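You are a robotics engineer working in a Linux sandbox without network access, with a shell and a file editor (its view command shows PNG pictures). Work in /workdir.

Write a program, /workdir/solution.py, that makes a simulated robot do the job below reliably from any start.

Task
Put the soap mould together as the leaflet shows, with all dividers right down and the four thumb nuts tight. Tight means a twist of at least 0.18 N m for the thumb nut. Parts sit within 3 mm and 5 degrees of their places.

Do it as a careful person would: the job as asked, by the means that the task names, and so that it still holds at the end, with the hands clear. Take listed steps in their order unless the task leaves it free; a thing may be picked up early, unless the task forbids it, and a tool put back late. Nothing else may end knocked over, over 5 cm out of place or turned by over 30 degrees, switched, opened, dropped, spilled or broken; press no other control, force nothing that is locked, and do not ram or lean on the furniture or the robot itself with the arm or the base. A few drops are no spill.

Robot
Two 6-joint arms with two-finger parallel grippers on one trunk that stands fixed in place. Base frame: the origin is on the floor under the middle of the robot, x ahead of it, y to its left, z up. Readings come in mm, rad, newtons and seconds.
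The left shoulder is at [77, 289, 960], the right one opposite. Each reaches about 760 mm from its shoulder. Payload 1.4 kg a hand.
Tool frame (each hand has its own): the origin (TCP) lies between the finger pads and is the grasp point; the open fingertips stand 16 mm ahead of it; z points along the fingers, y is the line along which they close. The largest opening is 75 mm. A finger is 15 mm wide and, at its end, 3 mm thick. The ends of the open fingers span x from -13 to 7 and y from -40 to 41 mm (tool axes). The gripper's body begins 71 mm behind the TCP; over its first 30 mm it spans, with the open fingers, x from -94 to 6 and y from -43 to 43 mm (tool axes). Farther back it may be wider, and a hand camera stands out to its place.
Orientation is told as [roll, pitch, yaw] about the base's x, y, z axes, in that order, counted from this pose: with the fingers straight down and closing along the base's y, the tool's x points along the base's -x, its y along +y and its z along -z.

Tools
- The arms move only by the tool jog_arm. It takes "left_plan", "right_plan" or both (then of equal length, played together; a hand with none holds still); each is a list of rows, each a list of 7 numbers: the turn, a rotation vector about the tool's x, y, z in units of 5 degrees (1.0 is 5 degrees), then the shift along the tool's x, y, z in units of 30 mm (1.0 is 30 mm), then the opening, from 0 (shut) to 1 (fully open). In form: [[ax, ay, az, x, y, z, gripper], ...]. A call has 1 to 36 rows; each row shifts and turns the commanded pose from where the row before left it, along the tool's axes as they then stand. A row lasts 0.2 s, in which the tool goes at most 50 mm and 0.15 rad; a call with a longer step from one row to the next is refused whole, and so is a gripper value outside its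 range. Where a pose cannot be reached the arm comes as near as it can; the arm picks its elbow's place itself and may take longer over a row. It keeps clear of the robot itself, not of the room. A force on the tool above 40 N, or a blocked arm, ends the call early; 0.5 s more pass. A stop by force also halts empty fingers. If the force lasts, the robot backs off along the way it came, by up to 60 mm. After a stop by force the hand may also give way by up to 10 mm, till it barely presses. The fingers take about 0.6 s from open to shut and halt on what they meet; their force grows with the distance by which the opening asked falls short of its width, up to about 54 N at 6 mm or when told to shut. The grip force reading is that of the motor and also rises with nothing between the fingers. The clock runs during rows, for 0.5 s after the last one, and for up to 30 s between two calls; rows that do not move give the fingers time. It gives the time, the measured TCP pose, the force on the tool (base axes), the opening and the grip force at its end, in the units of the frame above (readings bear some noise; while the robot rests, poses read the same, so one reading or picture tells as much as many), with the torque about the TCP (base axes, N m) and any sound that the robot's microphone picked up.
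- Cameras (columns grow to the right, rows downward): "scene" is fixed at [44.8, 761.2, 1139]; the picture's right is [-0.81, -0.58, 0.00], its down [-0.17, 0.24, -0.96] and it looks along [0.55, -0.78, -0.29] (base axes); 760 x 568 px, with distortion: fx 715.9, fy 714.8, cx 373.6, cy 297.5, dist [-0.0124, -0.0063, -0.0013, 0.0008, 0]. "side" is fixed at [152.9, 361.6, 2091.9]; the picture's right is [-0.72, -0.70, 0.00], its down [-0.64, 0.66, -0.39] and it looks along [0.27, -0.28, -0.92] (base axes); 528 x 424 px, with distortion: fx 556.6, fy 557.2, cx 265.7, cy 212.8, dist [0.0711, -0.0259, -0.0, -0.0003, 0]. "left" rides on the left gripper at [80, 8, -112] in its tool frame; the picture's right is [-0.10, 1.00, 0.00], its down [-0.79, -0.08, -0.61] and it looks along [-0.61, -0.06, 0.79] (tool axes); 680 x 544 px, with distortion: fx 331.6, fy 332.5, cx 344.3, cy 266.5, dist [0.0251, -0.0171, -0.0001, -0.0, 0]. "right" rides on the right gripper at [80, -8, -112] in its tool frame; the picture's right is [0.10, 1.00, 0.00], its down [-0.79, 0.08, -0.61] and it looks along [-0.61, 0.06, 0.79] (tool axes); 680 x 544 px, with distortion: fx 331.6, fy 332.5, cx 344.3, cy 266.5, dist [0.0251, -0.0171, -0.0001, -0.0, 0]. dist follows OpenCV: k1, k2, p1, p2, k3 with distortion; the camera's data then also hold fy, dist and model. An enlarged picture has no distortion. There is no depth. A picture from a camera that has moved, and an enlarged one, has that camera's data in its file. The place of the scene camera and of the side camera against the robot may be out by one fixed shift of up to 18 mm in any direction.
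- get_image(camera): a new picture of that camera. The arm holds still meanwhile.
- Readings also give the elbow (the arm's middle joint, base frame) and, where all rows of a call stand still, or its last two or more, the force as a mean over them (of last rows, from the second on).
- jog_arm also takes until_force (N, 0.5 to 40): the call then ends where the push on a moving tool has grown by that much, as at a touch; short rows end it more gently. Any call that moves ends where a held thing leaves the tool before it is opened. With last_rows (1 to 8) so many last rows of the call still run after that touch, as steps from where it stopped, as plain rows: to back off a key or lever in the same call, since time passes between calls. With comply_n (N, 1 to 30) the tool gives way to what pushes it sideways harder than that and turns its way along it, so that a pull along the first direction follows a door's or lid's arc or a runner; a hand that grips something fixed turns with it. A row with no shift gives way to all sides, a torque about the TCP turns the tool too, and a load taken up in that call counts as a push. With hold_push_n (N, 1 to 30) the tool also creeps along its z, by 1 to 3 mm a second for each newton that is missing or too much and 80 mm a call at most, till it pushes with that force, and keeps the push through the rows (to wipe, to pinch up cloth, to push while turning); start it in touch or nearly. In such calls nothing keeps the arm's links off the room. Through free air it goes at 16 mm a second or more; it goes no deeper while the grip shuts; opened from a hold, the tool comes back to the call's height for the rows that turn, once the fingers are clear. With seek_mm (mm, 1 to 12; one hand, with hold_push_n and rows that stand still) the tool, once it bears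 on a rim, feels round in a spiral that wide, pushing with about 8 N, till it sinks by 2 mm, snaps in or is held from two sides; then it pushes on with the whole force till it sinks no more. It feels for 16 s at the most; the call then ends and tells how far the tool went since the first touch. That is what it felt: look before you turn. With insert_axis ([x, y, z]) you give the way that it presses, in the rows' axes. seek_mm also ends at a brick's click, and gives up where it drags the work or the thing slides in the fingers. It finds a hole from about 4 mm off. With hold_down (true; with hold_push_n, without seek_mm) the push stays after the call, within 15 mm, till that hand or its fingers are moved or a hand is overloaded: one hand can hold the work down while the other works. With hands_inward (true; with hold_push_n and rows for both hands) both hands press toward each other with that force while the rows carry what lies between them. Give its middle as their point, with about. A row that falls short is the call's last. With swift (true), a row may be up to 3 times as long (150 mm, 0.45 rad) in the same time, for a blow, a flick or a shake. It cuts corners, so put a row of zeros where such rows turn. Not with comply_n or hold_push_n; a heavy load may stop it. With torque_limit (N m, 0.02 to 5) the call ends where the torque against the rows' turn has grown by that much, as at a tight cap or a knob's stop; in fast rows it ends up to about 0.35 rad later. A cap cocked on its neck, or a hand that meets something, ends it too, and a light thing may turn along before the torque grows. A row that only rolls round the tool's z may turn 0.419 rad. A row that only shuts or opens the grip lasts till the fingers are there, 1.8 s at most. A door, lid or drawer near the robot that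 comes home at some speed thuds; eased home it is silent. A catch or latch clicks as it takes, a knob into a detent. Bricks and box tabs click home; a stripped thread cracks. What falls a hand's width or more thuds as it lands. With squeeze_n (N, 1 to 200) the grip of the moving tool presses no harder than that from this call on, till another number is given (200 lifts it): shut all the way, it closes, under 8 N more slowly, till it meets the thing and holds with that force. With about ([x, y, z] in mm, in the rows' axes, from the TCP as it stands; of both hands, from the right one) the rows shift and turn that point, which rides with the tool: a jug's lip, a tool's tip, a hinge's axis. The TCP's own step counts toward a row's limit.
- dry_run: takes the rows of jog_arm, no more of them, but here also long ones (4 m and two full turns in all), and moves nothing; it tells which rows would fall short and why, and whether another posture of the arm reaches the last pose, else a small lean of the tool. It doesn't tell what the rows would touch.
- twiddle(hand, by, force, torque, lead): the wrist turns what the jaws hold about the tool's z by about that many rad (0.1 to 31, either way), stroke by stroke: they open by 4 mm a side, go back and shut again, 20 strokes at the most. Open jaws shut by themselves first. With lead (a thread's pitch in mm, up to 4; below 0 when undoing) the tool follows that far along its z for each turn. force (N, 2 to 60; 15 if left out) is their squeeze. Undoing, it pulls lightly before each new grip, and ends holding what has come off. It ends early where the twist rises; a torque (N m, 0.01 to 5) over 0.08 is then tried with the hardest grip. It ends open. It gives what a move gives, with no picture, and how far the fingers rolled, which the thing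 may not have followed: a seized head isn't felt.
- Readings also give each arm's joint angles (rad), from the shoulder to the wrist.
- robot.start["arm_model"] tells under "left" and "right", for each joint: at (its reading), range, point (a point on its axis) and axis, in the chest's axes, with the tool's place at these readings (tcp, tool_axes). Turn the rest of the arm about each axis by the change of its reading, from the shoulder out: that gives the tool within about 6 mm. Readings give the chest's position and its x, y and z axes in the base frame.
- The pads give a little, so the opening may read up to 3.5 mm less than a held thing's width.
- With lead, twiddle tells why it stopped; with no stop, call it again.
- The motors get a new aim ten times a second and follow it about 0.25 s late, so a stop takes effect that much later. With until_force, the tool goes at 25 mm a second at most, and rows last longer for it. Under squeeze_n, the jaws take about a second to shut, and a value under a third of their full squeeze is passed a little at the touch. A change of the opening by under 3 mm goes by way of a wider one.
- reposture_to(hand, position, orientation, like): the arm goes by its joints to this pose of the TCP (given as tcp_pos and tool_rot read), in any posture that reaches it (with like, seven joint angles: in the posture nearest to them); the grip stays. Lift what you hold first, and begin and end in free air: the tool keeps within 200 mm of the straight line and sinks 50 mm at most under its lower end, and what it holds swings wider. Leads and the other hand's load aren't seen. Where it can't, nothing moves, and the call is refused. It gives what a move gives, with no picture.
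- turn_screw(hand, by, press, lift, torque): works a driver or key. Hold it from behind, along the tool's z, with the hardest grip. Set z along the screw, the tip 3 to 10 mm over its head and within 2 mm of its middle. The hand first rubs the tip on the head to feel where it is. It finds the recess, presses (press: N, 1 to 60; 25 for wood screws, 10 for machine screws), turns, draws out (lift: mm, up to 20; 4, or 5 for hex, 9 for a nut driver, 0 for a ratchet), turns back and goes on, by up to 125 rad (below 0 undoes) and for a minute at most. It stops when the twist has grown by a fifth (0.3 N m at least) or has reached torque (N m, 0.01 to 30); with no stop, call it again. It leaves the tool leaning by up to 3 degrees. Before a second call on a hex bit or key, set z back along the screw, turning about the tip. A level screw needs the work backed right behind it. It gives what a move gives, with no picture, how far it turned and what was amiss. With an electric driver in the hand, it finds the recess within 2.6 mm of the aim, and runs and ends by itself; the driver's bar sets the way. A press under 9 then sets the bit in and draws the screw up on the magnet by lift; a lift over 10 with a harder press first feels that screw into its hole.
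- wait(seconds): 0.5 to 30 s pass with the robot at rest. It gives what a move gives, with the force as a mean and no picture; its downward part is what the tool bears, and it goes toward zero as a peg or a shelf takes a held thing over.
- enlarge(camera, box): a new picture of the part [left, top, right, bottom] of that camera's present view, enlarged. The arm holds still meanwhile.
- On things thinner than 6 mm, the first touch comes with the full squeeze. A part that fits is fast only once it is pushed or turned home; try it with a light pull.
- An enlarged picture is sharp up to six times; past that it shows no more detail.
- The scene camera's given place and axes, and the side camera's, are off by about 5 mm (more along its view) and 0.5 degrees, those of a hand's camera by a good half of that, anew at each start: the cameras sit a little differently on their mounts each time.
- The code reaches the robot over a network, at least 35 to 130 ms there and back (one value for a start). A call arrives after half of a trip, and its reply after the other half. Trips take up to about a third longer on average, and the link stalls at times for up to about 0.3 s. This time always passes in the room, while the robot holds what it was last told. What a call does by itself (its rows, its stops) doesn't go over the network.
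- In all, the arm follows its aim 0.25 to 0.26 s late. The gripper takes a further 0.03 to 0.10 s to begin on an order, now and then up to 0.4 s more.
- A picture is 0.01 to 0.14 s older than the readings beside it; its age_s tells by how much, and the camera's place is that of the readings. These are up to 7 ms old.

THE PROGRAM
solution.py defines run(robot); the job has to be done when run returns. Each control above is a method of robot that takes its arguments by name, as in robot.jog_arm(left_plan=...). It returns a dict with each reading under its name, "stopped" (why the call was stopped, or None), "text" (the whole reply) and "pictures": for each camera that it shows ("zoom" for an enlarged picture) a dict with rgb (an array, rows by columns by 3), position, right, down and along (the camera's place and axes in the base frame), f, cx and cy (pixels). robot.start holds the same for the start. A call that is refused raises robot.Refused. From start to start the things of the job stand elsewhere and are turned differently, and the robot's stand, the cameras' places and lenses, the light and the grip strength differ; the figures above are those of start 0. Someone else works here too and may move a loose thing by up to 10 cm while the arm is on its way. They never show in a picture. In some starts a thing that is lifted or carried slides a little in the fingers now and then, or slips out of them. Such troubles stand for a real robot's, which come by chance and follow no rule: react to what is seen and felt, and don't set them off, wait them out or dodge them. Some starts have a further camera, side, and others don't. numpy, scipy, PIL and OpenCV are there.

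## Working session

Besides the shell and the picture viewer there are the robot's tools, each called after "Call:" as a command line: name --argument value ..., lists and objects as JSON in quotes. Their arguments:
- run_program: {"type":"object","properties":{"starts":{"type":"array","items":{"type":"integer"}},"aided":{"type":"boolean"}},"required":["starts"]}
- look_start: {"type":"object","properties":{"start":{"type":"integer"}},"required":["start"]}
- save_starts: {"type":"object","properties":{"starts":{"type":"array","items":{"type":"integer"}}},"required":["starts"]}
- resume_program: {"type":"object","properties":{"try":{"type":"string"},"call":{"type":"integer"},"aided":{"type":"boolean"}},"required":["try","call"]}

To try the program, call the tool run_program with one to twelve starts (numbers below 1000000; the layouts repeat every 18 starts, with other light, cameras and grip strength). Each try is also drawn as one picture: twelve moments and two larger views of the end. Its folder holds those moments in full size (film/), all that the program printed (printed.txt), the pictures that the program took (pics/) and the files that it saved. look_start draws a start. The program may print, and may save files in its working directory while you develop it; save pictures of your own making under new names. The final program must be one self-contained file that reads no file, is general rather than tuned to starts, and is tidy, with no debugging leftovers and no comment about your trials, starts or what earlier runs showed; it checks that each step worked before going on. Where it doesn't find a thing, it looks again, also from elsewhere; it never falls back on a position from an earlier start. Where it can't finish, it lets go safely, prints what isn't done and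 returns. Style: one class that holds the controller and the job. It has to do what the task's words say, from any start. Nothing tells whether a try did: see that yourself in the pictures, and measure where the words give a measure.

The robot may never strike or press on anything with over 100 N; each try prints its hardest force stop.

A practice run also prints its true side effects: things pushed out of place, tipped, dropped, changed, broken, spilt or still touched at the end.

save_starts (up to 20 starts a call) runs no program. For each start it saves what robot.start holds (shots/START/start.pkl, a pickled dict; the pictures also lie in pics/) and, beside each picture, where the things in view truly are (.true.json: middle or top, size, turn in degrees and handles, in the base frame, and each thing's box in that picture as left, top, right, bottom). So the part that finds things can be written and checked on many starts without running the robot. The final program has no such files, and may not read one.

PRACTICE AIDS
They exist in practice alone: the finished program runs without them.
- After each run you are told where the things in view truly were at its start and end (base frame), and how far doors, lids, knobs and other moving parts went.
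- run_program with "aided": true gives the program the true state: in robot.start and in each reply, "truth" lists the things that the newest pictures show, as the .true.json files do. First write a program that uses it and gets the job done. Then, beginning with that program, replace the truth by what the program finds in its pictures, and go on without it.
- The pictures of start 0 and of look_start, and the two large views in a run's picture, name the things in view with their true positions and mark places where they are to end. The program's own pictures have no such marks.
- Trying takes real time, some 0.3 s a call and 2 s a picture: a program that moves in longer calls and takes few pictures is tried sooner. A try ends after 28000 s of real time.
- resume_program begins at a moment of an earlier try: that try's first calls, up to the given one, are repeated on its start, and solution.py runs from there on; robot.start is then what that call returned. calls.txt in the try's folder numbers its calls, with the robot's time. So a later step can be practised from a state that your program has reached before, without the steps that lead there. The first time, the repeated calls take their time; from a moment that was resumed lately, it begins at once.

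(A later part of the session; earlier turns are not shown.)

```bash
cd /workdir && cat src/00*.py 2>/dev/null; cat src/20_state.py src/30_vision.py
```

```text
class Setback(Exception):
    """A step that did not go as planned."""


class MouldAssembler:
    """The controller and the job."""

    def __init__(self, robot):
        self.robot = robot
        self.cov = np.zeros((0, 0))
        self.nodes, self.parts = [], []
        self.left, self.right = self.arms = [self.new_arm('left', 1), self.new_arm('right', -1)]
        self.read(robot.start)
        for arm in self.arms:
            arm.aim = arm.q
        self.ground = self.new_node('table', None, frame(PIVOT), [40, 40, 0.3, 5e-4, 5e-4, 0.1])
        self.board, self.base = self.new_part('board'), self.new_part('base')
        self.searches = self.drawings = 0
        self.kit = [self.new_part(kind) for kind, places in PLACES.items() for _ in places]

    # ------------------------------------------------------------------------ the estimate

    def new_node(self, name, parent, pose, spread, **more):
        """Adds something to the filter whose pose is kept relative to its parent."""
        at = slice(len(self.cov), len(self.cov) + len(spread))
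        self.cov = block_diag(self.cov, np.diag(np.square(spread)))
        self.nodes.append(Record(at=at, name=name, parent=parent, T=pose, **more))
        return self.nodes[-1]

    def new_arm(self, name, side):
        """An arm's errors: per joint an offset, sag, play and a passing wobble, and one shift."""
        start = self.robot.start
        tool = tool_pose(start[name + '_tcp_pos'], start[name + '_tool_rot'])
        spread = np.r_[[0.02] * 3, [0.05] * 3, [0.001, 0.003, 0.004, 0.004, 0.003, 0.001],
                       [0.002] * 6, WOBBLE, [10] * 3]
        arm = self.new_node(name, None, tool, spread, side=side, errors=np.zeros(27), q=None,
                            aim=None, opening=OPENING, slack=np.zeros(6), lag=LAG.copy(),
                            holding=None, anchored=False, tint=np.array([4.9, 0, -0.1]))
        arm.errors[7:10] = 0.001, 0.004, 0.004
        picture = start['pictures'][name]
        axes = np.array([picture['right'], picture['down'], picture['along']]).T
        mount = inverse(tool) @ frame(picture['position'], Rotation.from_matrix(axes).as_matrix())
        arm.camera = self.new_node(name + ' camera', arm, mount, [2] * 3 + [0.005] * 3,
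                                   focal=picture['f'], frame=np.array(picture['rgb'].shape[1::-1]),
                                   centre=np.array([picture['cx'], picture['cy']]))
        return arm

    def new_part(self, kind):
        self.parts.append(self.new_node(kind, self.ground, frame(), np.ones(6), shape=SHAPES[kind],
                                        known=False, doubted=False, place=None, done=False, evidence=0))
        return self.parts[-1]

    def read(self, reply):
        """Takes over the readings of a reply."""
        self.reply = reply
        for arm in self.arms:
            q = np.array(reply[arm.name + '_joint angles'])[JOINTS]
            tool = tool_pose(reply[arm.name + '_tcp_pos'], reply[arm.name + '_tool_rot'])
            pose, points, axes = chain(arm.side, q)
            weights = np.r_[[7.0] * 3, [1000.0] * 3]
            rows = weights[:, None] * jacobian(points, axes, pose[:3, 3])
            miss = weights * (step_between(pose, tool).reshape(2, 3) @ pose[:3, :3].T).ravel()
            q += np.linalg.solve(rows.T @ rows + np.eye(6) / 0.0015 ** 2, rows.T @ miss)
            if arm.q is not None:
                arm.slack = np.clip(arm.slack + (q - arm.q) / 0.003, -1, 1)
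                self.age_wobble(arm, np.linalg.norm(q - arm.q))
            arm.q, arm.width = q, reply[arm.name + '_gripper_width']
            self.refresh(arm)

    def age_wobble(self, arm, travel):
        keep = np.exp(-travel / 0.5)
        at = np.arange(18, 24) + arm.at.start
        arm.errors[18:24] *= keep
        self.cov[at] *= keep
        self.cov[:, at] *= keep
        self.cov[at, at] += (1 - keep ** 2) * WOBBLE ** 2

    def bend(self, arm, q, slack):
        """The matrix that turns an arm's errors into what its joints truly are off by."""
        torques = gravity_torques(*chain(arm.side, q))
        return np.hstack([np.eye(6), np.diag(torques), np.diag(slack), np.eye(6), np.zeros((6, 3))])

    def refresh(self, arm):
        bend = self.bend(arm, arm.q, arm.slack)
        arm.true_q = arm.q + bend @ arm.errors
        pose, points, axes = chain(arm.side, arm.true_q)
        shift = arm.errors[24:]
        arm.T, arm.links = shifted(pose, shift), points + shift
        arm.twist = jacobian(arm.links, axes, PIVOT) @ bend
        arm.twist[:3, 24:] = np.eye(3)

    def pose(self, node):
        return np.eye(4) if node is None else self.pose(node.parent) @ node.T

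    def twist(self, node):
        """How the node's pose changes with the filter's state."""
        if node is None:
            return np.zeros((6, len(self.cov)))
        result = self.twist(node.parent)
        if node.at is not None:
            result[:, node.at] += node.twist if node in self.arms else twist_of_step(self.pose(node))
        return result

    def attach(self, node, parent, turned=np.eye(4)):
        """Lets the node ride with another parent from now on, perhaps with other axes."""
        pose = self.pose(node) @ turned
        change = np.eye(len(self.cov))
        change[node.at] = np.linalg.solve(twist_of_step(pose), self.twist(node) - self.twist(parent))
        self.cov = change @ self.cov @ change.T
        node.parent, node.T = parent, inverse(self.pose(parent)) @ pose

    def put(self, node, parent, pose, spread):
        """Forgets all about the node and starts over from this pose."""
        self.cov[node.at] = 0
        self.cov[:, node.at] = 0
        node.parent, node.T = parent, inverse(self.pose(parent)) @ pose
        self.loosen(node, spread)

    def loosen(self, node, spread):
        self.cov[node.at, node.at] += np.diag(np.square(spread))

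    def snapshot(self):
        return self.cov.copy(), [(node, node.errors if node in self.arms else node.T)
                                 for node in self.nodes]

    def restore(self, snapshot, change=None):
        """Returns to a snapshot, with its state changed by the given vector."""
        self.cov = snapshot[0].copy()
        change = np.zeros(len(self.cov)) if change is None else change
        for node, value in snapshot[1]:
            if node in self.arms:
                node.errors = value + change[node.at]
                self.refresh(node)
            else:
                node.T = stepped(value, change[node.at])

    def impose(self, node, reference, wanted, spread):
        """Tells the filter that the node lies at this pose on the reference, within the spread."""
        pose = self.pose(node)
        rows = np.linalg.solve(twist_of_step(pose), self.twist(node) - self.twist(reference))
        gain = self.cov @ rows.T @ np.linalg.inv(rows @ self.cov @ rows.T + np.diag(np.square(spread)))
        self.restore(self.snapshot(), gain @ step_between(pose, self.pose(reference) @ wanted))
        self.cov -= gain @ rows @ self.cov

    def relative(self, node, reference):
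        return inverse(self.pose(reference)) @ self.pose(node)

    # ------------------------------------------------------------------------ seeing

    def photograph(self, arm, points=None):
        """A picture by the hand's camera, enlarged to the given points."""
        camera = arm.camera
        middle, half = camera.frame / 2, camera.frame / 2
        if points is not None:
            spots = pixels(camera, carry(inverse(self.pose(camera)), points))
            low, high = np.clip([spots.min(0) - 22, spots.max(0) + 22], 0, camera.frame)
            half = half * np.clip(((high - low) / camera.frame).max(), 0.25, 1)
            middle = np.clip((low + high) / 2, half, camera.frame - half)
        box = [int(round(edge)) for edge in (*(middle - half), *(middle + half))]
        picture = self.robot.enlarge(camera=arm.name, box=box)['pictures']['zoom']
        return self.new_view(arm, picture)

    def new_view(self, arm, picture):
        rgb = np.ascontiguousarray(picture['rgb'], np.uint8)
        view = Record(node=arm.camera, arm=arm, focal=picture['f'], tint=arm.tint, rgb=rgb,
                      centre=np.array([picture['cx'], picture['cy']]), chances=None, specks=None,
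                      smooth=cv2.GaussianBlur(rgb.astype(np.float32), (0, 0), 0.8))
        view.blocked = np.zeros(rgb.shape[:2], np.uint8)
        for each in self.arms:
            pieces = [carry(each.T, piece) for piece in self.hand_pieces(each.width, each is not arm)]
            if each is not arm:
                ball = corners((-38, -38, -38), (38, 38, 38))
                pieces += [np.vstack([ball + a, ball + b])
                           for a, b in zip(each.links[1:4], each.links[2:5])]
            self.paint(view.blocked, view, pieces)
        rim = 2 * int(view.focal / 90) + 1
        view.blocked = cv2.dilate(view.blocked, np.ones((rim, rim), np.uint8))
        return view

    @staticmethod
    def hand_pieces(width, whole=True):
        fingers = [(piece + width / 2 * Y) * [1, way, 1] for piece in FINGER for way in (1, -1)]
        return fingers + [PALM] + [MOTOR, CAMERA] * whole

    def paint(self, mask, view, pieces):
        """Marks where convex pieces lie in a view."""
        to_camera = inverse(self.pose(view.node))
        for piece in pieces:
            points = carry(to_camera, piece)
            if points[:, 2].min() > 10:
                cv2.fillConvexPoly(mask, cv2.convexHull(pixels(view, points).astype(np.int32)), 1)

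    def in_sight(self, view, points, solids):
        """The indices of the points that the view shows, and all points' pixels."""
        camera = self.pose(view.node)
        local = carry(inverse(camera), points)
        spots = pixels(view, local)
        limit = np.array(view.blocked.shape[::-1]) - 5
        shown = np.flatnonzero((local[:, 2] > 20) & np.all((spots > 4) & (spots < limit), 1))
        shown = shown[view.blocked[spots[shown, 1].astype(int), spots[shown, 0].astype(int)] == 0]
        if len(shown):
            shown = shown[~hidden(points[shown], camera[:3, 3], solids)]
        return shown, spots

    def solids(self, *more):
        parts = [part for part in self.parts if part.known or part in more]
        return [(self.pose(part), part.shape.boxes) for part in parts]

    def edges_in(self, view, part, solids):
        """The part's edge samples that the view should show."""
        shape, pose, camera = part.shape, self.pose(part), self.pose(view.node)
        points, outward, outline, crease = contour(shape, carry(inverse(pose), camera[:3, 3]))
        index = np.flatnonzero(outline | crease)
        index = index[self.in_sight(view, carry(pose, points[index]), solids)[0]]
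        if len(index) < 4:
            return None
        to_camera = inverse(camera) @ pose
        spots, ahead, outside = (pixels(view, carry(to_camera, points[index] + 0.1 * offset))
                                 for offset in (0, shape.along[index], outward[index]))
        tangents = unit(ahead - spots)
        normals = tangents[:, ::-1] * [1, -1]
        normals *= np.where(((outside - spots) * normals).sum(1) < 0, -1, 1)[:, None]
        bold = (outline | shape.mark)[index]
        underside = np.minimum(shape.first @ pose[2, :3], shape.second @ pose[2, :3])[index] < -0.7
        return Record(view=view, part=part, points=points[index], spots=spots, tangents=tangents,
                      normals=normals, colours=shape.colours[index], bold=bold,
                      trust=np.where(bold & ~underside, 1, 0.3), detail=shape.detail[index])

    def misfit(self, edges, lines):
        """How far (px) the samples lie from the given lines, and its slope against a twist."""
        camera = self.pose(edges.view.node)
        world = carry(self.pose(edges.part), edges.points)
        local = carry(inverse(camera), world)
        slope = np.c_[edges.normals, -(edges.normals * local[:, :2]).sum(1) / local[:, 2]]
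        slope = slope * (edges.view.focal / local[:, 2:]) @ camera[:3, :3].T
        miss = lines - (pixels(edges.view, local) * edges.normals).sum(1)
        return miss, np.c_[slope, np.cross(world - PIVOT, slope)]

    def doubt(self, edges):
        """How far (px) the filter expects the samples to be off."""
        rows = self.misfit(edges, 0)[1] @ (self.twist(edges.part) - self.twist(edges.view.node))
        return np.sqrt(np.percentile((rows @ self.cov * rows).sum(1), 75))

    @staticmethod
    def trace(edges, width):
        """Looks across each sample for the picture's likeliest edge within about width px."""
        span = int(2.3 * width) + 4
        across = np.arange(-span, span + 1)[None, :, None] * edges.normals[:, None]
        profile = sum(sample(edges.view.smooth, (edges.spots + way * edges.tangents)[:, None] + across)
                      for way in (-1.5, 0, 1.5)) / 3
        slope = (profile[:, 2:] - profile[:, :-2]) / 2
        slope *= 130 / (profile[:, 1:-1].mean(2, keepdims=True) + 40)
        strength = np.sqrt(slope.mean(2) ** 2 + 6 * slope.var(2))
        alike = likeness(colour_features(profile) - edges.view.tint, edges.colours[:, None], 2)
        inside, outside = alike[:, :-4], alike[:, 4:]
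        before, here, after = strength[:, :-2], strength[:, 1:-1], strength[:, 2:]
        offsets = np.arange(-span + 2, span - 1)
        merit = np.sqrt(np.minimum(here, 25)) * np.exp(-0.5 * (offsets / width) ** 2)
        merit *= (0.1 + inside * (1 - 0.7 * outside * edges.bold[:, None]))
        merit *= (here >= before) & (here > after) & (here > 1.3)
        best = np.arange(len(merit)), merit.argmax(1)
        curve = np.minimum(before[best] - 2 * here[best] + after[best], -1e-6)
        edges.offsets = offsets[best[1]] + np.clip(0.5 * (before[best] - after[best]) / curve, -1, 1)
        edges.lines = (edges.spots * edges.normals).sum(1) + edges.offsets
        edges.strength = np.minimum(1, here[best] / 7) * (merit[best] > 0)
        edges.alike = inside[best]
        edges.weights = edges.strength * edges.trust * np.minimum(1, 0.25 + 2 * edges.alike)
        edges.width = width

    def fit(self, views, parts, narrowing=0.6):
        """Refines the whole estimate by the parts' edges in the views; returns those edges."""
        start, total = self.snapshot(), np.zeros(len(self.cov))
        pairs = [(view, part, None) for view in views for part in parts]
        while True:
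            solids, found = self.solids(*parts), []
            for view, part, width in pairs:
                edges = self.edges_in(view, part, solids)
                if edges is not None:
                    width = width or np.clip(2 * self.doubt(edges), 2.5, 24)
                    self.trace(edges, width)
                    edges.chain = self.twist(part) - self.twist(view.node)
                    found.append(edges)
            for _ in range(2):
                information, pull = np.zeros_like(self.cov), np.zeros(len(total))
                for edges in found:
                    miss, slope = self.misfit(edges, edges.lines)
                    scale = 0.55 * edges.width
                    weights = edges.weights / (1 + (miss / scale) ** 2) ** 2 / (2.2 * scale) ** 2
                    information += edges.chain.T @ (slope.T * weights @ slope) @ edges.chain
                    pull += edges.chain.T @ (slope.T @ (weights * miss))
                spread = np.linalg.solve(np.eye(len(total)) + self.cov @ information, self.cov)
                total = spread @ (pull + information @ total)
                self.restore(start, total)
            if all(edges.width <= 1.2 for edges in found):
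                break
            pairs = [(edges.view, edges.part, max(1.2, narrowing * edges.width)) for edges in found]
        self.cov = (spread + spread.T) / 2
        return found

    def marks(self, edges):
        """How well the picture confirms each sample, from 0 to 1."""
        miss = self.misfit(edges, edges.lines)[0] / (0.8 + edges.view.focal / 700)
        return (np.exp(-0.5 * miss ** 2) * np.minimum(1, 2.5 * edges.strength)
                * np.minimum(1, 0.3 + 4 * edges.alike))

    def agreement(self, found, part):
        """The share of the part's edges that the pictures confirm, and their number of samples."""
        found = [edges for edges in found if edges.part is part]
        count = sum(edges.trust.sum() for edges in found)
        return float(sum(edges.trust @ self.marks(edges) for edges in found) / max(count, 1)), int(count)

    def weigh_flip(self, view, part):
        """Turns a part over if the pictures so far speak for its other side."""
        pose = part.T
        for part.T, sign in ((pose @ part.shape.flip, -1), (pose, 1)):
            edges = self.edges_in(view, part, self.solids())
            if edges is not None:
                self.trace(edges, 1.5)
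                part.evidence += sign * (edges.trust * (self.marks(edges) - 0.45))[edges.detail].sum()
        if part.evidence < 0:
            self.attach(part, part.parent, part.shape.flip)
            part.evidence = -part.evidence
            self.note('flipped', part, part.evidence)

    def note_tint(self, view):
        """Takes the board's colour in the view as the reference for all other colours."""
        if self.board.known:
            grid = carry(self.pose(self.board), np.mgrid[-420:421:12, -130:131:12, 0:1].reshape(3, -1).T)
        else:
            grid = np.mgrid[-80:61:8, -300:301:8, 0:1].reshape(3, -1).T - PLATE * Z
            grid = grid + self.pose(self.base)[:3, 3]
        shown, spots = self.in_sight(view, grid, self.solids())
        if len(shown) > 40:
            features = colour_features(sample(view.smooth, spots[None, shown]))[0]
            features = features[np.all(abs(features - view.tint) < (0.7, 0.15, 0.15), 1)]
            if len(features) > 0.4 * len(shown):
                view.tint = view.arm.tint = np.median(features, 0)
                view.chances = None

    def keep(self, view):
        """Gives a view its own place in the filter, so that it can be searched later."""
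        view.node = self.new_node('view', view.node, frame(), np.zeros(6))
        self.attach(view.node, self.ground)
        return view

    def drop_views(self):
        kept = [node for node in self.nodes if node.name != 'view']
        self.nodes, self.cov = kept, self.cov[:kept[-1].at.stop, :kept[-1].at.stop]
```

```bash
cd /workdir && cat src/40_finding.py src/50_motion.py src/60_survey.py
```

```text
    # ------------------------------------------------------------------------ finding

    def floor(self, points, below=None):
        """The height of the table, the board or the base under each point."""
        points = np.atleast_2d(points)
        heights = np.full(len(points), TABLE)
        for part in (self.board, self.base):
            if part is below:
                break
            if part.known:
                pose = self.pose(part)
                local = (points[:, :2] - pose[:2, 3]) @ pose[:2, :2]
                heights[np.all(abs(local) < part.shape.size[:2] / 2, 1)] = pose[2, 3]
        return heights

    @staticmethod
    def chances(view):
        """Each pixel's chance of showing each class of colour."""
        if view.chances is None:
            features = colour_features(view.smooth) - view.tint.astype(np.float32)
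            alike = np.stack([likeness(features, k) ** 1.5 for k in range(len(CLASSES))])
            view.chances = alike / (alike.sum(0) + 0.01)
        return view.chances

    def plan_of(self, views, images, height):
        """The mean of the views' images on a level plane, seen from above, without known parts."""
        total, seen = np.zeros((2, *PLAN_CELLS), np.float32)
        for view, image in zip(views, images):
            blocked = view.blocked.copy()
            self.paint(blocked, view, [carry(self.pose(part), part.shape.corners)
                                       for part in self.kit
                                       if part.known and (self.base.known or part.parent is not self.base)])
            to_camera = inverse(self.pose(view.node))
            plane = np.c_[CELL * to_camera[:3, 1], CELL * to_camera[:3, 0],
                          carry(to_camera, [*PLAN_CORNER, height])]
            lens = np.array([[view.focal, 0, view.centre[0]], [0, view.focal, view.centre[1]], Z])
            free = (blocked == 0).astype(np.float32)
            warped = cv2.warpPerspective(np.dstack([image * free, free]), lens @ plane, PLAN_CELLS[::-1],
                                         flags=cv2.INTER_LINEAR | cv2.WARP_INVERSE_MAP)
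            x, y = np.ogrid[:PLAN_CELLS[0], :PLAN_CELLS[1]]
            depth = plane[2, 0] * y + plane[2, 1] * x + plane[2, 2]
            weight = (depth > 30) * np.minimum(1, (300 / np.maximum(depth, 1)) ** 2)
            total += warped[..., 0] * weight
            seen += warped[..., 1] * weight
        return total / (seen + 0.05)

    def guess_base(self, view):
        """Where a view most likely shows a pale sheet in a frame of pine."""
        features = colour_features(view.smooth) - view.tint.astype(np.float32)
        warmth = np.clip((features[..., 1] - features[..., 2] - 0.25) / 0.2, 0, 1)
        pine, pale = (self.plan_of([view], [tone * np.clip((features[..., 0] - least) / 0.4, 0, 1)],
                                   BOARD + PLATE) for tone, least in ((warmth, -0.6), (1 - warmth, 0)))
        angles, scores = np.radians(np.arange(0, 180, 5)), []
        for angle in angles:
            sheet, plate, around = (footprint(*size, angle, 76)
                                    for size in ((218, 107), (280, 200), (320, 240)))
            border = correlate(pine - pale, plate - sheet) - correlate(pine, around - plate)
            scores.append(np.minimum(border, 1.5 * correlate(pale - pine, sheet)))
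        _, x, y, angle = peaks(np.array(scores), angles, 1, (1, 1))[0]
        angle = heading(self.pose(self.base)) + wrapped(angle - heading(self.pose(self.base)), np.pi)
        return frame((x, y, BOARD + PLATE), turn(Z, angle))

    def find_base(self, view):
        """Anchors a view on the base, however far the wrist is off; tells whether that worked."""
        base, arm, before, tint, trials = self.base, view.arm, self.snapshot(), view.tint, []
        mould = [base] + [part for part in self.kit if part.parent is base]
        for tilt in itertools.product((0,) if arm.anchored else (0, -0.06, 0.06), repeat=2):
            guess = np.zeros(len(self.cov))
            guess[arm.at][3:5] = tilt
            self.restore(before, guess)
            view.tint, known = tint, base.known
            pose = self.guess_base(view)
            if not known:
                self.put(base, self.ground, pose, [2, 2, 0.3, 0.001, 0.001, 0.02])
            self.impose(base, view.node, inverse(self.pose(view.node)) @ pose, [7, 7, 30, 0.2, 0.2, 0.05])
            base.known = True
            self.note_tint(view)
            share, count = self.agreement(self.fit([view], mould, 0.8), base)
            trials.append((share * min(1, count / (150 if len(mould) == 1 else 60)), self.snapshot(), view.tint))
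            base.known = known
            if trials[-1][0] > 0.85:
                break
        share, after, found_tint = max(trials, key=lambda trial: trial[0])
        found = share > 0.72
        self.restore(after if found else before)
        view.tint = arm.tint = found_tint if found else tint
        base.known |= found
        return found

    def find_board(self, views):
        """Finds the board by its rim; that also tells the arms' errors far from the base."""
        grey, pale = (self.plan_of(views, [self.chances(view)[CLASSES.index(name)] for view in views],
                                   BOARD) for name in ('board', 'table'))
        angles, scores = np.radians(np.arange(-98, -81, 1.0)), []
        for angle in angles:
            inner, board, around = (footprint(860 + rim, 280 + rim, angle, 196) for rim in (-50, 0, 50))
            scores.append(correlate(grey - pale, board - inner) + correlate(pale - grey, around - board))
        _, x, y, angle = peaks(np.array(scores), angles, 1, (1, 1))[0]
        before = self.snapshot()
        self.put(self.board, self.ground, frame((x, y, BOARD), turn(Z, angle)),
                 [6, 4, 0.3, 0.001, 0.001, 0.01])
        found = self.fit(views, [self.board, self.base])
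        self.board.known = self.agreement(found, self.board)[0] > 0.5
        if not self.board.known:
            self.restore(before)

    def unexplained(self, view, colour):
        """Each pixel's chance of showing something of this colour other than the base."""
        if colour == 'black':  # shade is as dark as a nut, so go by the contrast with what is around
            if view.specks is None:
                features = colour_features(view.smooth) - view.tint.astype(np.float32)
                size = int(view.focal / 6)
                depth = cv2.morphologyEx(features[..., 0].copy(), cv2.MORPH_BLACKHAT, np.ones((size, size)))
                warmth = features[..., 1] - features[..., 2]
                view.specks = np.clip((depth - 0.3) / 0.3, 0, 1) * np.clip((0.55 - warmth) / 0.15, 0, 1)
            return view.specks
        covered = np.zeros_like(view.blocked)
        if colour in ('pine', 'white'):
            self.paint(covered, view, [carry(self.pose(self.base), self.base.shape.corners)])
        return self.chances(view)[CLASSES.index(colour)] * (1 - np.float32(0.6) * covered)

    def guesses(self, kind, views):
        """Likely places of parts of a kind, best first, each with the poses that it may stand for."""
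        shape, found = SHAPES[kind], []
        images = [self.unexplained(view, shape.colour) for view in views]
        cells = PLAN_CORNER + CELL * np.moveaxis(np.indices(PLAN_CELLS), 0, -1)
        board = self.pose(self.board)
        right, back = np.moveaxis((cells - board[:2, 3]) @ board[:2, :2], -1, 0)
        on_table = (right < WALL - 15) & (-160 < back) & (back < np.where(abs(right) < 225, 160, 290))
        for lying in (0, 1) if kind != 'nut' else (0,):
            length, width, height = shape.size[[0, 1 + lying, 2 - lying]]
            low, high = (self.plan_of(views, images, BOARD - 3 + share * height)
                         for share in (0.4, 0.85))
            solid = np.sqrt(low * high)
            angles = np.radians(np.arange(0, 180, 2.5 if kind != 'nut' else 180))
            radius, scores = int(length / 2 / CELL) + 22, []
            for angle in angles:
                body, near, around = (footprint(length + rim, width + more * rim, angle, radius)
                                      for rim, more in ((-2, 0.5), (6, 3), (24, 1.5)))
                scores.append(correlate(solid, body) - correlate(solid, np.maximum(around - near, 0)))
            for score, x, y, angle in peaks(on_table * scores, angles, 4, (length, width + 24)):
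                found.append((score - 0.1 * lying, resting(kind, x, y, self.floor([x, y])[0], angle, lying)))
        return sorted(found, key=lambda guess: -guess[0])

    def merit(self, found, part):
        """How well the pictures bear a part out, by its edges and by its colour within and around."""
        inside, outside = [], []
        for edges in found:
            if edges.part is part:
                image = self.unexplained(edges.view, part.shape.colour)
                own = edges.bold & (edges.colours == CLASSES.index(part.shape.colour))
                mask = np.zeros_like(edges.view.blocked)
                self.paint(mask, edges.view, [carry(self.pose(part), part.shape.corners)])
                spots = edges.spots[own] + 4 * edges.normals[own]
                if own.any():
                    beyond = sample(mask, spots[None])[0] == 0
                    outside += list(sample(image, spots[None])[0][beyond])
                    inside += list(sample(image, (edges.spots - 2.5 * edges.normals)[None, own])[0])
        share, count = self.agreement(found, part)
        return (share + np.mean(inside) - np.mean(outside or [0])) / 2 if count > 15 and inside else 0

    def restart(self, part, pose):
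        """Lets a part's estimate begin anew from a rough pose."""
        spread = [3, 3, 3, 0.15, 0.15, 0.001] if part.name == 'nut' else [5, 3, 3, 0.12, 0.03, 0.025]
        self.put(part, self.ground, pose, spread)

    def trial(self, part, views, pose):
        """Fits the part from this pose without keeping anything; gives the merit and the pose."""
        before, parent = self.snapshot(), part.parent
        self.restart(part, pose)
        solids = self.solids(part)
        shown = [(self.edges_in(view, part, solids), view) for view in views]
        shown = [(len(edges.spots) * np.ptp(edges.spots, axis=0).max(), view)
                 for edges, view in shown if edges is not None]
        found = self.fit([view for _, view in sorted(shown, key=lambda pair: -pair[0])[:3]], [part])
        merit, fitted, part.parent = self.merit(found, part), part.T, parent
        self.restore(before)
        return Record(merit=merit, pose=self.pose(self.ground) @ fitted)

    def find_part(self, part, views, thorough):
        """Searches the views for a part whose place isn't known."""
        trials = []
        for score, poses in self.guesses(part.name, views)[:4]:
            if score > 0.12 and all(trial.merit < 0.72 for trial in trials):
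                trials += [self.trial(part, views, pose) for pose in poses[:2]]
                if thorough and all(trial.merit < 0.75 for trial in trials):
                    trials += [self.trial(part, views, pose) for pose in poses[2:]]
                self.note('trials', part, score, poses[0][:2, 3], np.array([trial.merit for trial in trials[-len(poses):]]))
        best = max(trials, key=lambda trial: trial.merit, default=None)
        if best and best.merit > 0.48:
            self.restart(part, best.pose)
            part.known, part.evidence = True, 0
            part.doubted = part.name == 'nut' and best.merit < 0.75 and not thorough
            self.note('found', part, round(best.merit, 2))
            for view in views:
                self.fit([view], [part])
                self.weigh_flip(view, part)
    # ------------------------------------------------------------------------ moving

    def joints(self, arm, pose):
        """The joint readings at which the hand truly has this pose."""
        q = joints_for(arm.side, shifted(pose, -arm.errors[24:]))
        q = q - self.bend(arm, q, arm.slack) @ arm.errors
        if not np.all((q > LOWEST) & (q < HIGHEST)):
            raise Setback('a pose is out of the reach of the %s arm' % arm.name)
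        return q

    def strain(self, arm, *tools):
        """How near poses, or arrays of them, bring the arm to its limits; infinite beyond."""
        q = joints_for(arm.side, shifted(np.array(tools), -arm.errors[24:])) - (arm.true_q - arm.q)
        margin = np.minimum(q - LOWEST, HIGHEST - q).min((0, -1))
        return np.where(margin > 0.07, 6 * np.maximum(0, 0.3 - margin), np.inf)

    def send(self, aims, **options):
        """Plays joint aims, given for one arm or both, as rows; raises Setback at a stop."""
        rows, longest = {arm: [] for arm in aims}, np.array([44, 0.135]) * (3 if 'swift' in options else 1)
        for targets in zip(*aims.values()):
            steps = [step_between(chain(arm.side, arm.aim)[0], chain(arm.side, target)[0])
                     for arm, target in zip(aims, targets)]
            count = 1 + int((np.linalg.norm(np.reshape(steps, (-1, 2, 3)), axis=2) / longest).max())
            for arm, target in zip(aims, targets):
                poses = [chain(arm.side, q)[0] for q in np.linspace(arm.aim, target, count + 1)]
                for step in map(step_between, poses, poses[1:]):
                    rows[arm].append([*(np.degrees(step[3:]) / 5).tolist(), *(step[:3] / 30).tolist(),
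                                      float(arm.opening / OPENING)])
                arm.aim = target
        for first in range(0, len(rows[arm]), 36):
            self.read(self.robot.jog_arm(**{arm.name + '_plan': rows[arm][first:first + 36]
                                            for arm in aims}, **options))
            if self.reply['stopped']:
                reason = self.reply['stopped']
                for arm in aims:
                    self.regain(arm)
                raise Setback('the arm was stopped: ' + reason)

    @staticmethod
    def slack_aim(arm):
        """The aim at which the arm stays where it is and pushes nowhere."""
        return arm.q + arm.lag.mean(0) * friction_scale(arm.side, arm.q)

    def regain(self, arm):
        """Sets the arm's aim anew after a call that left it unknown."""
        aim = self.slack_aim(arm)
        pose = chain(arm.side, aim)[0]
        angles = Rotation.from_matrix(pose[:3, :3] @ DOWN).as_euler('xyz')
        self.read(self.robot.reposture_to(hand=arm.name, position=pose[:3, 3].tolist(),
                                          orientation=angles.tolist()))
        arm.aim = aim

    def bias(self, arm, force=np.zeros(3), point=None):
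        """What the aims must lead by to bear the load and to push with a force at a point."""
        pose, points, axes = chain(arm.side, arm.q)
        if arm.holding:
            point = carry(pose, arm.holding.T[:3, 3]) if point is None else point
            force = force + WEIGHTS[arm.holding.name] * Z
        torques = jacobian(points, axes, pose[:3, 3] if point is None else point)[:3].T @ force
        return torques / STIFFNESS

    def lead(self, arm, path, force):
        """The aims that make the joints follow a path in spite of their friction."""
        anchor, lag, aims = arm.q, arm.lag.mean(0), []
        for q in path:
            moved = abs(q - anchor) > 4e-4
            lag = np.where(moved, np.where(q > anchor, *arm.lag), lag)
            anchor = np.where(moved, q, anchor)
            aims.append(q + lag * friction_scale(arm.side, q))
        return np.array(aims) + self.bias(arm, force)

    def follow(self, paths, learn=0.0, force=np.zeros(3), pause=False, **options):
        """Takes one arm or both along paths of joint readings; learns their lag in free air.

        With pause, the fingers first get the time to reach their opening.
        """
        starts, count = {arm: arm.q for arm in paths}, max(map(len, paths.values())) + 1
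        self.send({arm: [*[arm.aim] * pause, *self.lead(arm, [*path, *[path[-1]] * (count - len(path))], force)]
                   for arm, path in paths.items()}, **options)
        for arm, path in paths.items():
            last = path[-1] - path[len(path) // 2]
            sure = (abs(last) > 0.003) & (np.sign(last) * (arm.q - starts[arm]) > 0.004)
            change = np.where(sure, np.clip(path[-1] - arm.q, -0.015, 0.015), 0)
            self.note('follow', arm, path, starts[arm], learn)
            arm.lag = np.clip(arm.lag + learn * change * [last > 0, last < 0], LAG - 0.016, LAG + 0.016)

    def straight(self, arm, goal, speed):
        """The joint path for a straight way at a top speed in mm a row."""
        step = step_between(arm.T, goal)
        length = max(np.linalg.norm(step[:3]), 250 * np.linalg.norm(step[3:]))
        return [self.joints(arm, between(arm.T, goal, share)) for share in eased(1.5 * length / speed)]

    def line(self, arm, goal, speed=10, **options):
        self.follow({arm: self.straight(arm, goal, speed)}, **options)

    def grip(self, arm, opening, squeeze=None):
        """Works the fingers while the arm rests slack where it is."""
        arm.opening = opening
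        self.send({arm: [self.slack_aim(arm)] * 2}, **({'squeeze_n': squeeze} if squeeze else {}))

    # ------------------------------------------------------------------------ keeping clear

    def obstacles(self, arm, without=(), other_arm=True):
        """Points on everything that this arm has to keep clear of."""
        clouds = [carry(self.pose(part), part.shape.skin) for part in self.parts
                  if part.known and part is not arm.holding and part not in without]
        if self.board.known:
            clouds.append(carry(self.pose(self.board), LEAFLET))
        if not other_arm:
            return np.vstack(clouds)
        other = self.other(arm)
        ball = 45 * unit(corners((-1, -1, -1), (1, 1, 1)))
        clouds += [carry(other.T, box_skin(piece.min(0) - 15, piece.max(0) + 15, 20))
                   for piece in self.hand_pieces(other.width)]
        clouds += [centre + ball for centre in np.linspace(other.links[2:4], other.links[3:5], 8).reshape(-1, 3)]
        return np.vstack(clouds)

    def clearance(self, pose, width, cloud, load=None):
        """The gap between a hand, with a load given as (shape, pose in the hand), and the room."""
        local = carry(inverse(pose), cloud)
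        gaps, outline = [hand_gap(local, width)], np.vstack(self.hand_pieces(width))
        if load:
            gaps.append(box_distance(carry(inverse(load[1]), local), load[0].bounds[None]))
            outline = np.vstack([outline, carry(load[1], load[0].corners)])
        outline = carry(pose, outline)
        gaps.append((outline[:, 2] - self.floor(outline)).min() + 1.5)
        if self.board.known:
            gaps.append(WALL - carry(inverse(self.pose(self.board)), outline)[:, 0].max())
        return min(gaps)

    def hand_at(self, arm, q):
        return shifted(chain(arm.side, q + arm.true_q - arm.q)[0], arm.errors[24:])

    def route(self, arm, goal):
        """A joint path to these readings, raised as far as it takes to pass over everything."""
        cloud, width = self.obstacles(arm), max(arm.width, arm.opening)
        load = arm.holding and (arm.holding.shape, arm.holding.T)
        raising, routes = np.array([0, -1, 0, 1, 0, 0]), []
        ends = [self.hand_at(arm, q) for q in (arm.q, goal)]
        least = [min(18, self.clearance(pose, width, cloud, load) - 2) for pose in ends]
        for lifts in sorted(itertools.product((0, 0.1, 0.2, 0.35), repeat=2), key=sum):
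            stops = np.clip([arm.q, arm.q + lifts[0] * raising, goal + lifts[1] * raising, goal],
                            LOWEST + 0.02, HIGHEST - 0.02)
            lengths = [1e-3 + np.linalg.norm((b - a) * [420, 420, 330, 260, 240, 240]) for a, b in zip(stops, stops[1:])]
            marks = np.r_[0, np.cumsum(lengths)]
            shares = eased(1.5 * marks[-1] / 42 + 1) * marks[-1]
            path = np.array([np.interp(shares, marks, column) for column in stops.T]).T
            worst = 99
            for share in np.arange(10, marks[-1], 18):
                pose = self.hand_at(arm, np.array([np.interp(share, marks, column) for column in stops.T]))
                needed = min(18, least[0] + share / 6, least[1] + (marks[-1] - share) / 6)
                worst = min(worst, self.clearance(pose, width, cloud, load) - needed)
                if worst < -6:
                    break
            if worst >= 0:
                return path
            routes.append((worst, path))
        worst, path = max(routes, key=lambda route: route[0])
        if worst < -6:
            raise Setback('there is no free way for the %s arm' % arm.name)
        return path

    def travel(self, arm, pose):
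        self.follow({arm: self.route(arm, self.joints(arm, pose))})

    def travel_both(self, goals):
        """Moves both arms at once to joint readings high above the work."""
        self.follow({arm: self.route(arm, goal) for arm, goal in goals.items()})

    def other(self, arm):
        return self.left if arm is self.right else self.right
    # ------------------------------------------------------------------------ looking

    def look(self, arm, points=None, parts=None):
        """Takes a picture and refines the estimate by it; notes how well each part is borne out."""
        view = self.photograph(arm, points)
        self.note_tint(view)
        parts, before = [part for part in parts or self.parts if part.known], self.snapshot()

        def attempt(fitted, shaken=(), slid=None, slide=None):
            self.restore(before)
            for node in shaken:
                self.loosen(node, [4, 4, 3, 0.04, 0.04, 0.03] if node in self.kit else [4, 4, 0, 0, 0, 0.015])
            if slid:
                slid.T = stepped(slid.T, slide)
                self.loosen(slid, [1.5, 0, 1.5, 0, 0.03, 0])
            found = self.fit([view], fitted)
            seen = {part: self.agreement(found, part) for part in fitted}
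            return Record(total=sum(share * count for share, count in seen.values()), seen=seen,
                          state=self.snapshot(), how=(shaken, slid, slide))

        def better(old, new, doubtful):
            margin = 0.06 * min(old.seen[part][1] for part in doubtful) + 0.01 * old.total
            return new if new.total > old.total + margin else old

        best = attempt(parts)
        poor = [part for part, (share, count) in best.seen.items() if share < 0.72 and count > 20]
        if poor:
            best = better(best, attempt(parts, poor + [self.ground]), poor)
        for held in [part for part in parts if part.parent is self.other(arm)]:
            if best.seen[held][0] < 0.86:
                slides = [np.r_[x, 0, z, 0, tilt, 0] for x, z, tilt in SLIDES]
                best = better(best, max((attempt(parts, (), held, slide) for slide in slides),
                                        key=lambda each: each.total), [held])
        self.restore(best.state)
        view.seen = best.seen
        sound = [part for part, (share, count) in view.seen.items() if share > 0.45 or count < 12]
        if len(sound) < len(parts):
            attempt(sound, *best.how)
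        for part, (share, count) in view.seen.items():
            part.doubted = share < 0.35 and count > 40 or part.doubted and (share < 0.8 or count < 20)
            if part in self.kit and part.parent is self.ground and share > 0.6 and abs(part.evidence) < 40:
                self.weigh_flip(view, part)
        self.note('look', arm, view, best.how)
        return view

    def survey(self, outlooks, thorough=False):
        """Looks over the table with both hands and searches for all that isn't known."""
        views = []
        for index in outlooks:
            for arm in self.arms:
                arm.opening = 0
            self.travel_both({arm: OUTLOOKS[index] for arm in self.arms})
            for arm in self.arms:
                if arm.anchored and self.base.known:
                    views.append(self.keep(self.look(arm)))
                else:
                    view = self.photograph(arm)
                    arm.anchored |= self.find_base(view)
                    views += [self.keep(view)] if arm.anchored else []
            if len(views) > 3 and self.base.known and not self.board.known:
                self.find_board(views)
                for view in views:
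                    self.note_tint(view)
        for part in sorted(self.kit, key=lambda part: SEARCH_ORDER.index(part.name)):
            if not part.known and self.board.known:
                self.find_part(part, views, thorough)
        self.drop_views()
        return views

    def park(self, *arms):
        arms = [arm for arm in arms if abs(arm.q - PARKED).max() > 0.1]
        if arms:
            self.travel_both({arm: PARKED for arm in arms})
```

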